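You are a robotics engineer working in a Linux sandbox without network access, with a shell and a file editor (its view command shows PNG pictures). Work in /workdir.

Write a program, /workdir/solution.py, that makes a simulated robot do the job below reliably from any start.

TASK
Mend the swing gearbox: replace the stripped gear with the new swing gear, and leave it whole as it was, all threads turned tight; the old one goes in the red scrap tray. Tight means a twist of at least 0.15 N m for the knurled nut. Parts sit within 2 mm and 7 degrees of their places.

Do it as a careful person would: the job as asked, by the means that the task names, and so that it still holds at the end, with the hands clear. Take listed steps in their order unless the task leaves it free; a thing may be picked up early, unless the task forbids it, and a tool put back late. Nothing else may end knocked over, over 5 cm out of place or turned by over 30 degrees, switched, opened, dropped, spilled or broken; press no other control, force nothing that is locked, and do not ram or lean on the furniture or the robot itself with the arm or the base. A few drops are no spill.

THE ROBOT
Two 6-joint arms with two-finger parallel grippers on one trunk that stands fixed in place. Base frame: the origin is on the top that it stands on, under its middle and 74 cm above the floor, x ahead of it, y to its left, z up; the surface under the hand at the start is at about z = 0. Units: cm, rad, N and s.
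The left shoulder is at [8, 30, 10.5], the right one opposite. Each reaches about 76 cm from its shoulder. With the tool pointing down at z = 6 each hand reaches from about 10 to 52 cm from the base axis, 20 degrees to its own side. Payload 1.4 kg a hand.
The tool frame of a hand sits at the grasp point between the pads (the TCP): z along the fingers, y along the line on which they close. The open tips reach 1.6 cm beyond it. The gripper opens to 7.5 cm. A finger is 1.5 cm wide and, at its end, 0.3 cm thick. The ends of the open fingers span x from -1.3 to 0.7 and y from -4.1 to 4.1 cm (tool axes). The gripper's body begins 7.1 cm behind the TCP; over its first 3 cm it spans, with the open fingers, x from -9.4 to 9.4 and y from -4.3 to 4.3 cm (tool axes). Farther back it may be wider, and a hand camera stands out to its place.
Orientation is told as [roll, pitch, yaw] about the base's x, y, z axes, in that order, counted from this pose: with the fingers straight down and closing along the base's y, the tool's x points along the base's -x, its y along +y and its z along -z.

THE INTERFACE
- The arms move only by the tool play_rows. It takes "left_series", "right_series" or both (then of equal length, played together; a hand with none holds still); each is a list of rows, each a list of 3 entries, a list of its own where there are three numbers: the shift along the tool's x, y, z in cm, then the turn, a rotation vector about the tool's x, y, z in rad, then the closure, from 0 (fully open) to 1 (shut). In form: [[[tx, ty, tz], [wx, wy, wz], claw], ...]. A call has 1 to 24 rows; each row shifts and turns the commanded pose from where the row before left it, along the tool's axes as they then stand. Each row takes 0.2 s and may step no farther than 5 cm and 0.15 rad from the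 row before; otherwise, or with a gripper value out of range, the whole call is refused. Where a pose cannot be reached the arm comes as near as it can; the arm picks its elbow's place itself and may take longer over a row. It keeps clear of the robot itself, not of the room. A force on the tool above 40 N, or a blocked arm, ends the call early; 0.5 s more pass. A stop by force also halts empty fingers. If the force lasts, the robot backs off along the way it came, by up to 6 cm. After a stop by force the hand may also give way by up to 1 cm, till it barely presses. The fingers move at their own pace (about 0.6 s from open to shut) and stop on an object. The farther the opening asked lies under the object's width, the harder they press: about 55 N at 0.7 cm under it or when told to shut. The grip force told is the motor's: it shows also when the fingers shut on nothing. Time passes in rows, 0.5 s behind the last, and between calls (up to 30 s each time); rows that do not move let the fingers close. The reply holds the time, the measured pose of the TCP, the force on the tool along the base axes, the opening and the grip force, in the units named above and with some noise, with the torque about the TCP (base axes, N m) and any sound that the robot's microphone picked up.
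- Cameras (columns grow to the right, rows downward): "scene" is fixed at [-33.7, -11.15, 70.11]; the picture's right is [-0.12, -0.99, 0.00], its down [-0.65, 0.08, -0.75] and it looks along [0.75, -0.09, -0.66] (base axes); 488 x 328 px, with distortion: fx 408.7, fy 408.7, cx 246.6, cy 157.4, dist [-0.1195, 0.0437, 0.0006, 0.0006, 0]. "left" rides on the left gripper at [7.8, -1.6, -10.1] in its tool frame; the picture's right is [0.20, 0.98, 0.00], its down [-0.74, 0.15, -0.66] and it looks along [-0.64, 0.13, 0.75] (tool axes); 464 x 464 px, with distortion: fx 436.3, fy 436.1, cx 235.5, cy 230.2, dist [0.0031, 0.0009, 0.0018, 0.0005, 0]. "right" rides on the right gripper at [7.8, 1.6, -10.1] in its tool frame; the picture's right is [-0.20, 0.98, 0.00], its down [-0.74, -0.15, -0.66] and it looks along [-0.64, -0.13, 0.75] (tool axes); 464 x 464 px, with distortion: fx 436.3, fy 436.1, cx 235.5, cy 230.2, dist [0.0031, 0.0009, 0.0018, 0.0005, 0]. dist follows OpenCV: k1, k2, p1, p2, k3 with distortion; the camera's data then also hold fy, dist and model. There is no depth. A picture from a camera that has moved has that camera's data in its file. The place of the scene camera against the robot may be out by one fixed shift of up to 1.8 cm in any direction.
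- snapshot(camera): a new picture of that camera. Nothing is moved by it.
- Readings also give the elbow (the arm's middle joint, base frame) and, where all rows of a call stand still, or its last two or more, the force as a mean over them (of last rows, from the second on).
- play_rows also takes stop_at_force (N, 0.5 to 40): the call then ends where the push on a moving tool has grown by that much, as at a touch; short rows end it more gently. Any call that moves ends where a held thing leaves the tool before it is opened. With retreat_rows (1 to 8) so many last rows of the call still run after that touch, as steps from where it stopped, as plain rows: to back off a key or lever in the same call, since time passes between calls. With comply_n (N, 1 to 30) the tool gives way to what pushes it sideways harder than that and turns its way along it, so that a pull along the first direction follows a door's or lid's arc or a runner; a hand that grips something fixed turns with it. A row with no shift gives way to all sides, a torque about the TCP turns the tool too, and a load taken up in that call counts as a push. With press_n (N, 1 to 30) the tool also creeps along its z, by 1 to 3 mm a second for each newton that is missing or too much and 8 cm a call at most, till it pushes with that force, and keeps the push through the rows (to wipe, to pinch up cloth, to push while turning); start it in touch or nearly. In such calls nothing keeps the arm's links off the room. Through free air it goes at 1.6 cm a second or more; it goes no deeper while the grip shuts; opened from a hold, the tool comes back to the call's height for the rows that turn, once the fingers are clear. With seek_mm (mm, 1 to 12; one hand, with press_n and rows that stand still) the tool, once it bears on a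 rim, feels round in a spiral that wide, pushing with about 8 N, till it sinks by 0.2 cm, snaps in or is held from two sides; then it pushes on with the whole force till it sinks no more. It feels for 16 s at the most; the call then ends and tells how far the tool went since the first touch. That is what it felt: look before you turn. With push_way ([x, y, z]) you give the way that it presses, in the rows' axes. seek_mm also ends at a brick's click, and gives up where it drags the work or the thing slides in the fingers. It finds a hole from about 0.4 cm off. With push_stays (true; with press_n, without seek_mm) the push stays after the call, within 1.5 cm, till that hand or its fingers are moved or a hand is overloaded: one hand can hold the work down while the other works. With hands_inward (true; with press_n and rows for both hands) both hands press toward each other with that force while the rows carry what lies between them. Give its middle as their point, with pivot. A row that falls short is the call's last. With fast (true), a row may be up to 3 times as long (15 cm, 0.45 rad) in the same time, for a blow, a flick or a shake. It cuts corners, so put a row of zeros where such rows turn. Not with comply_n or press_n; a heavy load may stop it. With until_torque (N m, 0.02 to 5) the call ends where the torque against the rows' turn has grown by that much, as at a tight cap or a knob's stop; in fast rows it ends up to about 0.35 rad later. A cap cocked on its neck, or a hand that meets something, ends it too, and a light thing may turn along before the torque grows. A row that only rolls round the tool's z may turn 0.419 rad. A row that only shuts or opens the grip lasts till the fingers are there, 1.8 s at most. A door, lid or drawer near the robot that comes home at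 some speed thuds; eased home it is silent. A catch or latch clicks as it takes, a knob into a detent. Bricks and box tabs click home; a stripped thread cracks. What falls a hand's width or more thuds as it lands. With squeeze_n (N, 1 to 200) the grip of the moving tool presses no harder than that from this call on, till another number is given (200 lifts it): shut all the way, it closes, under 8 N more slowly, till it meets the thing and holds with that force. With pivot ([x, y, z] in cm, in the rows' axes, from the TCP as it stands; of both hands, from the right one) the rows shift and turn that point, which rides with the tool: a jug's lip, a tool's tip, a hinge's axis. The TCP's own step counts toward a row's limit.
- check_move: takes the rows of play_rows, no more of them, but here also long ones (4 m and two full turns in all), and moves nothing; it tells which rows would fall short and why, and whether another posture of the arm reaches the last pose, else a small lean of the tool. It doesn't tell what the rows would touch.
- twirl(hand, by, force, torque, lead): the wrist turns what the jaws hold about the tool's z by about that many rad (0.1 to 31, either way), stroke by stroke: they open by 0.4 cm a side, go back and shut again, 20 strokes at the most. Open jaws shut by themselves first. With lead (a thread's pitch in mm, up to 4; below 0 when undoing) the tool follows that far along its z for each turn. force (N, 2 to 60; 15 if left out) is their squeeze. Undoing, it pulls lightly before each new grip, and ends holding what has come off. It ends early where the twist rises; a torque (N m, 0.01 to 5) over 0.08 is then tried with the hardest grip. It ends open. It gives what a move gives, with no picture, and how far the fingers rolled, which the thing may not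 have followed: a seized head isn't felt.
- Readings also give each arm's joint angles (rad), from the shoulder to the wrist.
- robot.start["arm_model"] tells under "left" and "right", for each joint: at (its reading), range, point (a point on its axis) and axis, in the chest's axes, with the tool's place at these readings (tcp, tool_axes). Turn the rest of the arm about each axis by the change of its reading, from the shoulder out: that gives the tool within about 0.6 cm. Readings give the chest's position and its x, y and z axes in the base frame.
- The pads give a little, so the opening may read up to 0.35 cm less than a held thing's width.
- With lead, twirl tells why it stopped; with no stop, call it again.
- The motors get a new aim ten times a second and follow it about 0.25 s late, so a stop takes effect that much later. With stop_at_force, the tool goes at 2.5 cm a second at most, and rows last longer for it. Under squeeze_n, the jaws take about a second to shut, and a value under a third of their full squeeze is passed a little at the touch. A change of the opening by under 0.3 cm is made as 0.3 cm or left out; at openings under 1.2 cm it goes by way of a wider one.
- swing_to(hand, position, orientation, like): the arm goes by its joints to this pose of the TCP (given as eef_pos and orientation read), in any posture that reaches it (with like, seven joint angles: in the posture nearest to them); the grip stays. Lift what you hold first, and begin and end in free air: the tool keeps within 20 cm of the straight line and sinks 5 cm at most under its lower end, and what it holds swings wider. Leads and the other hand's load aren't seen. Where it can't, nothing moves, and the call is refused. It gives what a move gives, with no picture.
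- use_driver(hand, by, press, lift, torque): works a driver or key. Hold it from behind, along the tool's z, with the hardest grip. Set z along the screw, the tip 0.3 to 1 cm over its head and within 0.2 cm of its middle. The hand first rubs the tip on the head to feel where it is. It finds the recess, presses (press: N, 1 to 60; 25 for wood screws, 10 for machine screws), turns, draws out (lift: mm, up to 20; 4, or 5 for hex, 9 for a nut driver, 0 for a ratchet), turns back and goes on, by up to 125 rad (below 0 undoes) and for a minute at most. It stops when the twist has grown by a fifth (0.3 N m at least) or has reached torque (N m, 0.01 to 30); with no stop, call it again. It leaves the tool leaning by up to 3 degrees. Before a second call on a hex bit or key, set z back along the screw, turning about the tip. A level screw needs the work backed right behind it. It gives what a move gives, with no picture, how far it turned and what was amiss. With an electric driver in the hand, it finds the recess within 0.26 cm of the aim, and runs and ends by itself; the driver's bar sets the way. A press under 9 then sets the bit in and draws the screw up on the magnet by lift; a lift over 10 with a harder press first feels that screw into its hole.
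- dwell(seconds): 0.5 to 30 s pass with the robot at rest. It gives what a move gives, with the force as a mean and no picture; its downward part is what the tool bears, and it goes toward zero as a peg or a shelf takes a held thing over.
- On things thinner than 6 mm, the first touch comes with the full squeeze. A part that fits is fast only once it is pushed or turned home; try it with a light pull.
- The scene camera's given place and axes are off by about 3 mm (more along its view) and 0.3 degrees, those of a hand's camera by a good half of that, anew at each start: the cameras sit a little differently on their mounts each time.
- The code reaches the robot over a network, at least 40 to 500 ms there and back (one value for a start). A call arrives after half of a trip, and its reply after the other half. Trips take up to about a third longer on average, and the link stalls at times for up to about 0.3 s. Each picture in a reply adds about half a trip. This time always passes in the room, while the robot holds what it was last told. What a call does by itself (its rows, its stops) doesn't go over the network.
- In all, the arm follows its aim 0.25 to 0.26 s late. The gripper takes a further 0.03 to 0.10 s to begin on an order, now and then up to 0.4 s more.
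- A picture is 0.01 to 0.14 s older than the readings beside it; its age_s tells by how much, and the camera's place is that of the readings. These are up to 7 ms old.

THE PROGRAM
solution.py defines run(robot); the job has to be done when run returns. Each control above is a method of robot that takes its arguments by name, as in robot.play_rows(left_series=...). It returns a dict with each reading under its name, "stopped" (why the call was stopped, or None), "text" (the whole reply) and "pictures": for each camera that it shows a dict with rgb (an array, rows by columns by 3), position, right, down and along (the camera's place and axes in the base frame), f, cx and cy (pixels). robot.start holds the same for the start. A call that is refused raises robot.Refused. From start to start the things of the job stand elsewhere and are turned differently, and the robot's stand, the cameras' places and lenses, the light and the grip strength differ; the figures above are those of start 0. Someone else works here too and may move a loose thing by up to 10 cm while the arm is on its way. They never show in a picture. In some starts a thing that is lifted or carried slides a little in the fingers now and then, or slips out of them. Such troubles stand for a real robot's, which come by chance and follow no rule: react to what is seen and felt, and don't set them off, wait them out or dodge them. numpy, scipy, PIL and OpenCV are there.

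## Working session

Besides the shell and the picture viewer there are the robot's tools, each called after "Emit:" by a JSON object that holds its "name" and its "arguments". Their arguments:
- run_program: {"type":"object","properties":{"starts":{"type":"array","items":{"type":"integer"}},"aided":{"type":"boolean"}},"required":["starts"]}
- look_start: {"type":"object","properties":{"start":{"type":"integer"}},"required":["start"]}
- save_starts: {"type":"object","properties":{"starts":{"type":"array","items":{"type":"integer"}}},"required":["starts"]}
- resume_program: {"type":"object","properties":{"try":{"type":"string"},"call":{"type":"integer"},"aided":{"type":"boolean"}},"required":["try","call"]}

Start 0 reads:
time: 0.0
left_eef_pos: [39.67, 30.02, 11.48]
left_orientation: [0.0, 0.021, 0.003]
left_force: [0.0, 0.3, 0.1]
left_moment: [-0.01, 0.02, -0.01]
left_grip_width: 7.5
left_grasp_force: 0.0
left_joint angles: [0.0, 0.445, 0.0, 1.321, 1.395, 1.571, 0.002]
left_elbow: [19.41, 30.01, 34.31]
right_eef_pos: [39.72, -29.69, 12.12]
right_orientation: [0.003, 0.031, 0.0]
right_force: [-0.4, 0.6, -0.6]
right_moment: [0.0, -0.02, 0.0]
right_grip_width: 7.5
right_grasp_force: 0.1
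right_joint angles: [0.007, 0.461, 0.0, 1.276, 1.436, 1.567, 0.007]
right_elbow: [19.71, -29.9, 34.21]
chest position: [-0.0, -0.02, 10.5]
chest axes: [[1.0, 0.0, 0.0], [0.0, 1.0, 0.0], [0.0, 0.0, 1.0]]
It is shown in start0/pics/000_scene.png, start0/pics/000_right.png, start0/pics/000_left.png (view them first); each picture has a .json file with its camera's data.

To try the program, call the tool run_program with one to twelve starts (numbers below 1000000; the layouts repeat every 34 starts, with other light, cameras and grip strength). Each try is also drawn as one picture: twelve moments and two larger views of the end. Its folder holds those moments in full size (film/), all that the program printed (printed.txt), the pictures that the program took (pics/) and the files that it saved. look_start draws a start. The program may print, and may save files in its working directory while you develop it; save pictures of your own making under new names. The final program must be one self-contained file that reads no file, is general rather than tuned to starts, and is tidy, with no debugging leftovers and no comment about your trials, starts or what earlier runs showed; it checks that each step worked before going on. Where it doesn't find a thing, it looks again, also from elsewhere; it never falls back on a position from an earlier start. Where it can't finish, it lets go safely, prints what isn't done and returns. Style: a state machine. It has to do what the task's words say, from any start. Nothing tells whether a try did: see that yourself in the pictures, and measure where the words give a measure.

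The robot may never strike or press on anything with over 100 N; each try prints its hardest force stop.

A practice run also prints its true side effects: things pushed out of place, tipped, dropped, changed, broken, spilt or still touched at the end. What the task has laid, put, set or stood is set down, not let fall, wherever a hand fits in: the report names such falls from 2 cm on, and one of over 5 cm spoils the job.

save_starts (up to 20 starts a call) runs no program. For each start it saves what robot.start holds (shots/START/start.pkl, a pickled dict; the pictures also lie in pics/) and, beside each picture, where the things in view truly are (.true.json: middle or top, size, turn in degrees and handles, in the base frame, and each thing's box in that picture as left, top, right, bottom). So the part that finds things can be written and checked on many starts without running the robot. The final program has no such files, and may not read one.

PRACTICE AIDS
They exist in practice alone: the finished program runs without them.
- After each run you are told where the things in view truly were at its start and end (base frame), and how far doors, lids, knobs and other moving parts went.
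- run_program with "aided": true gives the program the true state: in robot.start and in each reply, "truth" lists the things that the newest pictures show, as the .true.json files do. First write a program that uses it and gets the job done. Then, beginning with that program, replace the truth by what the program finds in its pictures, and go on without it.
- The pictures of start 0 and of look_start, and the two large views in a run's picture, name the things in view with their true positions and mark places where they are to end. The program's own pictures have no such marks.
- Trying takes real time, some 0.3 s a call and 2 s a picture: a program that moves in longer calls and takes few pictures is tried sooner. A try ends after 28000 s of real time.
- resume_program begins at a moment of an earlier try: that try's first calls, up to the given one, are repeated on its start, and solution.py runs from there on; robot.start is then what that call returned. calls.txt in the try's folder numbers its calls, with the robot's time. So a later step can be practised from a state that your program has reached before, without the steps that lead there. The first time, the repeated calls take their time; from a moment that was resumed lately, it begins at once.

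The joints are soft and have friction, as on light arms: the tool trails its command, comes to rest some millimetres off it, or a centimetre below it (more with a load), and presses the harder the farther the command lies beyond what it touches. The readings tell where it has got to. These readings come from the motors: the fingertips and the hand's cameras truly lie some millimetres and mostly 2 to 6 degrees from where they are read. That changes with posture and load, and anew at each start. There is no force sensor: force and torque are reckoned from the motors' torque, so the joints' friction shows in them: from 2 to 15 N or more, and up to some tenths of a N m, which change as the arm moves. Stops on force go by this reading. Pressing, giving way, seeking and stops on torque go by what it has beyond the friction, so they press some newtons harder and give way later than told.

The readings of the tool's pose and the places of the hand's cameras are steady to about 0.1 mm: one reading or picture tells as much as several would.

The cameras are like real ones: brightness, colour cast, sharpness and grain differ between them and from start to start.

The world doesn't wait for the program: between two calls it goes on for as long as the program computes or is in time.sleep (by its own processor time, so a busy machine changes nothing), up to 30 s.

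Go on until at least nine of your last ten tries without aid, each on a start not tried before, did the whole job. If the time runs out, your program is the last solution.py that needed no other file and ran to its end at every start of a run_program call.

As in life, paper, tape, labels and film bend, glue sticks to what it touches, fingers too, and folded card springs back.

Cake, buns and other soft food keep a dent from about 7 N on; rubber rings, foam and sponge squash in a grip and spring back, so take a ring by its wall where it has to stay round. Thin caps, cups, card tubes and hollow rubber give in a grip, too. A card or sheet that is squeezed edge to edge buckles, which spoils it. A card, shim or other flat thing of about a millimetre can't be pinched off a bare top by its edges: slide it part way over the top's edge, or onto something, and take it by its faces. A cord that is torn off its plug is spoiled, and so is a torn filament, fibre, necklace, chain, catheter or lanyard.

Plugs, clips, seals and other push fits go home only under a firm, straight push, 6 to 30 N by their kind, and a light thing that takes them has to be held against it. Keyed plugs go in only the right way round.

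```bash
cd /workdir && ls -laR . | head -50 && cat start0/pics/*.json && nproc && free -g && python3 -c "import cv2, scipy, numpy; print(cv2.__version__, scipy.__version__, numpy.__version__)"
```

```text
.:
total 16
drwxr-xr-x  4 agent agent 4096 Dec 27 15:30 .
drwxr-xr-x 22 root  root  4096 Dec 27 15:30 ..
drwxr-xr-x  2 agent agent 4096 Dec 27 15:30 pics
drwxr-xr-x  3 agent agent 4096 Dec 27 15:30 start0

./pics:
total 8
drwxr-xr-x 2 agent agent 4096 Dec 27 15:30 .
drwxr-xr-x 4 agent agent 4096 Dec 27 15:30 ..

./start0:
total 12
drwxr-xr-x 3 agent agent 4096 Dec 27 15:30 .
drwxr-xr-x 4 agent agent 4096 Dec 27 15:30 ..
drwxr-xr-x 2 agent agent 4096 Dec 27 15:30 pics

./start0/pics:
total 804
drwxr-xr-x 2 agent agent   4096 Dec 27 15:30 .
drwxr-xr-x 3 agent agent   4096 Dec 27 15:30 ..
-rw-r--r-- 1 agent agent    271 Jan  1  1970 000_left.json
-rw-r--r-- 1 agent agent 282192 Jan  1  1970 000_left.png
-rw-r--r-- 1 agent agent    271 Jan  1  1970 000_right.json
-rw-r--r-- 1 agent agent 263263 Jan  1  1970 000_right.png
-rw-r--r-- 1 agent agent    275 Jan  1  1970 000_scene.json
-rw-r--r-- 1 agent agent 253668 Jan  1  1970 000_scene.png
{"position": [32.17, 28.27, 21.75], "right": [-0.2068, 0.9784, 0.0034], "down": [0.7502, 0.1563, 0.6424], "along": [0.628, 0.1355, -0.7663], "f": 436.3, "cx": 235.5, "cy": 230.2, "fy": 436.1, "dist": [0.0031, 0.0009, 0.0018, 0.0005, 0], "model": "radial", "age_s": 0.048}{"position": [32.26, -28.1, 22.46], "right": [0.2013, 0.9795, -0.0038], "down": [0.758, -0.1534, 0.634], "along": [0.6203, -0.1305, -0.7734], "f": 436.3, "cx": 235.5, "cy": 230.2, "fy": 436.1, "dist": [0.0031, 0.0009, 0.0018, 0.0005, 0], "model": "radial", "age_s": 0.03}{"position": [-33.7, -11.15, 70.11], "right": [-0.1213, -0.9926, 0.0], "down": [-0.6523, 0.0797, -0.7538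], "along": [0.7482, -0.0915, -0.6571], "f": 408.7, "cx": 246.6, "cy": 157.4, "fy": 408.7, "dist": [-0.1195, 0.0437, 0.0006, 0.0006, 0], "model": "radial", "age_s": 0.086}2
               total        used        free      shared  buff/cache   available
Mem:               3           0           3           0           0           3
Swap:              0           0           0
4.12.0 1.16.1 2.3.5
```

View /workdir/start0/pics/000_scene.png

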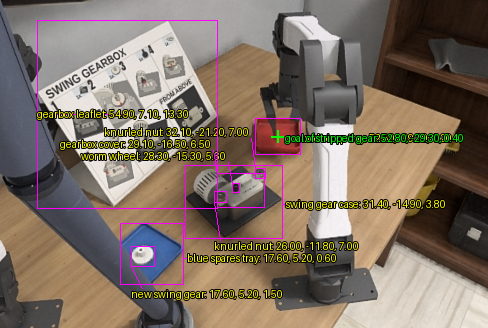

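View /workdir/start0/pics/000_right.png

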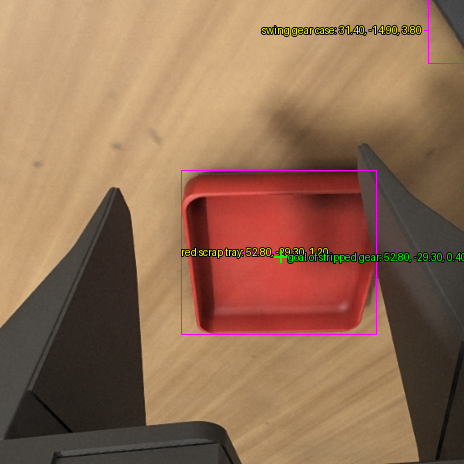

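View /workdir/start0/pics/000_left.png

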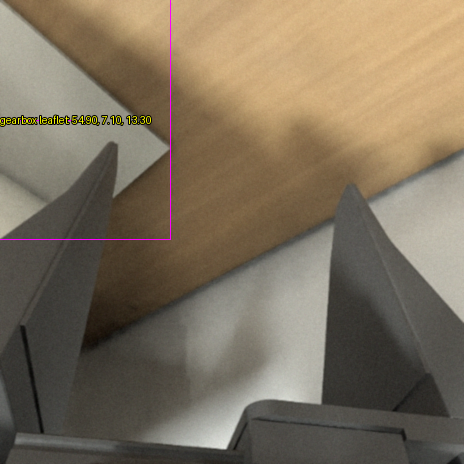

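Emit:
{"name": "save_starts", "arguments": {"starts": [0,1,2,3,4,5,6,7,8,9,10,11,12,13,14,15,16,17,18,19]}}

```text
shots/0: start.pkl, pics/000_scene.true.json, pics/000_right.true.json, pics/000_left.true.json
shots/1: start.pkl, pics/000_scene.true.json, pics/000_right.true.json, pics/000_left.true.json
shots/2: start.pkl, pics/000_scene.true.json, pics/000_right.true.json, pics/000_left.true.json
shots/3: start.pkl, pics/000_scene.true.json, pics/000_right.true.json, pics/000_left.true.json
shots/4: start.pkl, pics/000_scene.true.json, pics/000_right.true.json, pics/000_left.true.json
shots/5: start.pkl, pics/000_scene.true.json, pics/000_right.true.json, pics/000_left.true.json
shots/6: start.pkl, pics/000_scene.true.json, pics/000_right.true.json, pics/000_left.true.json
shots/7: start.pkl, pics/000_scene.true.json, pics/000_right.true.json, pics/000_left.true.json
shots/8: start.pkl, pics/000_scene.true.json, pics/000_right.true.json, pics/000_left.true.json
shots/9: start.pkl, pics/000_scene.true.json, pics/000_right.true.json, pics/000_left.true.json
shots/10: start.pkl, pics/000_scene.true.json, pics/000_right.true.json, pics/000_left.true.json
shots/11: start.pkl, pics/000_scene.true.json, pics/000_right.true.json, pics/000_left.true.json
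shots/12: start.pkl, pics/000_scene.true.json, pics/000_right.true.json, pics/000_left.true.json
shots/13: start.pkl, pics/000_scene.true.json, pics/000_right.true.json, pics/000_left.true.json
shots/14: start.pkl, pics/000_scene.true.json, pics/000_right.true.json, pics/000_left.true.json
shots/15: start.pkl, pics/000_scene.true.json, pics/000_right.true.json, pics/000_left.true.json
shots/16: start.pkl, pics/000_scene.true.json, pics/000_right.true.json, pics/000_left.true.json
shots/17: start.pkl, pics/000_scene.true.json, pics/000_right.true.json, pics/000_left.true.json
shots/18: start.pkl, pics/000_scene.true.json, pics/000_right.true.json, pics/000_left.true.json
shots/19: start.pkl, pics/000_scene.true.json, pics/000_right.true.json, pics/000_left.true.json
```

Emit:
{"name": "save_starts", "arguments": {"starts": [20,21,22,23,24,25,26,27,28,29,30,31,32,33]}}

```text
shots/20: start.pkl, pics/000_scene.true.json, pics/000_right.true.json, pics/000_left.true.json
shots/21: start.pkl, pics/000_scene.true.json, pics/000_right.true.json, pics/000_left.true.json
shots/22: start.pkl, pics/000_scene.true.json, pics/000_right.true.json, pics/000_left.true.json
shots/23: start.pkl, pics/000_scene.true.json, pics/000_right.true.json, pics/000_left.true.json
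shots/24: start.pkl, pics/000_scene.true.json, pics/000_right.true.json, pics/000_left.true.json
shots/25: start.pkl, pics/000_scene.true.json, pics/000_right.true.json, pics/000_left.true.json
shots/26: start.pkl, pics/000_scene.true.json, pics/000_right.true.json, pics/000_left.true.json
shots/27: start.pkl, pics/000_scene.true.json, pics/000_right.true.json, pics/000_left.true.json
shots/28: start.pkl, pics/000_scene.true.json, pics/000_right.true.json, pics/000_left.true.json
shots/29: start.pkl, pics/000_scene.true.json, pics/000_right.true.json, pics/000_left.true.json
shots/30: start.pkl, pics/000_scene.true.json, pics/000_right.true.json, pics/000_left.true.json
shots/31: start.pkl, pics/000_scene.true.json, pics/000_right.true.json, pics/000_left.true.json
shots/32: start.pkl, pics/000_scene.true.json, pics/000_right.true.json, pics/000_left.true.json
shots/33: start.pkl, pics/000_scene.true.json, pics/000_right.true.json, pics/000_left.true.json
```

```bash
cd /workdir && ls -R shots/0 && cat shots/0/pics/000_scene.true.json && python3 -c "
import pickle
d=pickle.load(open('shots/0/start.pkl','rb'))
for k,v in d.items():
    if k=='pictures':
        for c,p in v.items(): print(c,{a:(b if a!='rgb' else b.shape) for a,b in p.items()})
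    else: print(k,':',v)
"
```

```text
shots/0:
pics
start.pkl

shots/0/pics:
000_left.json
000_left.png
000_left.true.json
000_right.json
000_right.png
000_right.true.json
000_scene.json
000_scene.png
000_scene.true.json
{"time_s": 0.0, "things": [{"name": "swing gear case", "centre": [31.4, -14.9, 3.8], "size": [17.0, 15.0, 7.6], "yaw": -57.0, "tilt": 0, "foot_top_z": [0.0, 7.6], "box": [185, 165, 282, 238]}, {"name": "new swing gear", "centre": [17.6, 5.2, 1.5], "size": [4.4, 4.4, 2.2], "yaw": -41.0, "tilt": 0, "foot_top_z": [0.4, 2.6], "box": [131, 246, 154, 266]}, {"name": "worm wheel", "centre": [28.3, -15.3, 5.6], "size": [3.4, 3.4, 5.2], "yaw": -57.0, "tilt": 0, "foot_top_z": [3.0, 8.2], "box": [232, 183, 239, 192]}, {"name": "gearbox cover", "centre": [29.1, -16.5, 6.5], "size": [12.8, 5.6, 2.1], "yaw": -57.0, "tilt": 0, "foot_top_z": [5.4, 7.5], "box": [217, 173, 264, 207]}, {"name": "knurled nut", "centre": [26.0, -11.8, 7.0], "size": [2.3, 2.2, 1.4], "yaw": -57.0, "tilt": 0, "foot_top_z": [6.3, 7.7], "box": [214, 191, 226, 202]}, {"name": "knurled nut", "centre": [32.1, -21.2, 7.0], "size": [2.3, 2.2, 1.4], "yaw": -57.0, "tilt": 0, "foot_top_z": [6.3, 7.7], "box": [255, 168, 265, 178]}, {"name": "scrap", "top": [52.8, -29.3, 0.4], "size": [12.4, 11.4], "yaw": -10.0}, {"name": "red scrap tray", "centre": [52.8, -29.3, 1.2], "size": [13.0, 12.0, 2.4], "yaw": -10.0, "tilt": 0, "foot_top_z": [0.0, 2.4], "box": [255, 118, 300, 154]}, {"name": "gearbox leaflet", "centre": [54.9, 7.1, 13.3], "size": [42.0, 19.3, 26.5], "yaw": -39.0, "tilt": 0, "foot_top_z": [0.0, 26.5], "box": [37, 20, 217, 208]}, {"name": "blue spares tray", "centre": [17.6, 5.2, 0.6], "size": [13.0, 12.0, 1.2], "yaw": -41.0, "tilt": 0, "foot_top_z": [0.0, 1.2], "box": [120, 223, 183, 284]}]}stopped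 : None
text : time: 0.0
left_eef_pos: [39.67, 30.02, 11.48]
left_orientation: [0.0, 0.021, 0.003]
left_force: [0.0, 0.3, 0.1]
left_moment: [-0.01, 0.02, -0.01]
left_grip_width: 7.5
left_grasp_force: 0.0
left_joint angles: [0.0, 0.445, 0.0, 1.321, 1.395, 1.571, 0.002]
left_elbow: [19.41, 30.01, 34.31]
right_eef_pos: [39.72, -29.69, 12.12]
right_orientation: [0.003, 0.031, 0.0]
right_force: [-0.4, 0.6, -0.6]
right_moment: [0.0, -0.02, 0.0]
right_grip_width: 7.5
right_grasp_force: 0.1
right_joint angles: [0.007, 0.461, 0.0, 1.276, 1.436, 1.567, 0.007]
right_elbow: [19.71, -29.9, 34.21]
chest position: [-0.0, -0.02, 10.5]
chest axes: [[1.0, 0.0, 0.0], [0.0, 1.0, 0.0], [0.0, 0.0, 1.0]]
time : 0.0
left_eef_pos : [39.67, 30.02, 11.48]
left_orientation : [0.0, 0.021, 0.003]
left_force : [0.0, 0.3, 0.1]
left_moment : [-0.01, 0.02, -0.01]
left_grip_width : 7.5
left_grasp_force : 0.0
left_joint angles : [0.0, 0.445, 0.0, 1.321, 1.395, 1.571, 0.002]
left_elbow : [19.41, 30.01, 34.31]
right_eef_pos : [39.72, -29.69, 12.12]
right_orientation : [0.003, 0.031, 0.0]
right_force : [-0.4, 0.6, -0.6]
right_moment : [0.0, -0.02, 0.0]
right_grip_width : 7.5
right_grasp_force : 0.1
right_joint angles : [0.007, 0.461, 0.0, 1.276, 1.436, 1.567, 0.007]
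right_elbow : [19.71, -29.9, 34.21]
chest position : [-0.0, -0.02, 10.5]
chest axes : [[1.0, 0.0, 0.0], [0.0, 1.0, 0.0], [0.0, 0.0, 1.0]]
scene {'position': array([-33.7 , -11.15,  70.11]), 'right': array([-0.1213, -0.9926,  0.    ]), 'down': array([-0.6523,  0.0797, -0.7538]), 'along': array([ 0.7482, -0.0915, -0.6571]), 'f': 408.7, 'cx': 246.6, 'cy': 157.4, 'fy': 408.7, 'dist': array([-0.1195,  0.0437,  0.0006,  0.0006,  0.    ]), 'model': 'radial', 'age_s': 0.086, 'rgb': (328, 488, 3)}
right {'position': array([ 32.26, -28.1 ,  22.46]), 'right': array([ 0.2013,  0.9795, -0.0038]), 'down': array([ 0.758 , -0.1534,  0.634 ]), 'along': array([ 0.6203, -0.1305, -0.7734]), 'f': 436.3, 'cx': 235.5, 'cy': 230.2, 'fy': 436.1, 'dist': array([0.0031, 0.0009, 0.0018, 0.0005, 0.    ]), 'model': 'radial', 'age_s': 0.03, 'rgb': (464, 464, 3)}
left {'position': array([32.17, 28.27, 21.75]), 'right': array([-0.2068,  0.9784,  0.0034]), 'down': array([0.7502, 0.1563, 0.6424]), 'along': array([ 0.628 ,  0.1355, -0.7663]), 'f': 436.3, 'cx': 235.5, 'cy': 230.2, 'fy': 436.1, 'dist': array([0.0031, 0.0009, 0.0018, 0.0005, 0.    ]), 'model': 'radial', 'age_s': 0.048, 'rgb': (464, 464, 3)}
arm_model : {'left': {'at': [-0.00052, 0.44541, 0.0, 1.32191, 1.39504, 1.57097, 0.00244], 'range': [[-2.58309, 3.01942], [-1.53589, 2.05949], [0.0, 0.0], [0.03491, 3.05433], [-1.53589, 1.53589], [0.03491, 3.10669], [-2.05949, 2.05949]], 'point': [[6.0, 30.0, -4.09], [8.0, 30.0, 0.0], [8.0, 30.0, 0.0], [19.37, 30.01, 23.83], [44.57, 30.02, 24.93], [48.37, 30.03, 17.45], [44.35, 30.02, 14.0]], 'axis': [[0.0, 0.0, -1.0], [-0.0006, 1.0, 0.0], [0.0, 0.0, 0.0], [-0.0006, 1.0, 0.0], [-0.0006, 1.0, 0.0], [0.9998, 0.0006, -0.0209], [0.0209, -0.0002, 0.9998]], 'slides': [False, False, False, False, False, False, False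], 'tcp': [39.67, 30.01, 0.99], 'tool_axes': [[-0.9998, -0.003, 0.0209], [-0.003, 1.0, 0.0003], [-0.0209, 0.0002, -0.9998]]}, 'right': {'at': [0.00663, 0.46059, 0.0, 1.27618, 1.43641, 1.56748, 0.00628], 'range': [[-2.58309, 3.01942], [-1.53589, 2.05949], [0.0, 0.0], [0.03491, 3.05433], [-1.53589, 1.53589], [0.03491, 3.10669], [-2.05949, 2.05949]], 'point': [[6.0, -30.0, -4.09], [8.0, -29.98, 0.0], [8.0, -29.98, 0.0], [19.74, -29.91, 23.65], [44.89, -29.74, 25.52], [48.6, -29.72, 18.0], [44.54, -29.73, 14.6]], 'axis': [[0.0, 0.0, 1.0], [-0.0067, 1.0, 0.0], [0.0, 0.0, 0.0], [-0.0067, 1.0, 0.0], [-0.0067, 1.0, 0.0], [-0.9995, -0.0067, 0.0316], [-0.0316, 0.0031, -0.9995]], 'slides': [False, False, False, False, False, False, False], 'tcp': [39.73, -29.69, 1.64], 'tool_axes': [[-0.9995, -0.0005, 0.0316], [-0.0004, 1.0, 0.0031], [-0.0316, 0.0031, -0.9995]]}}
```

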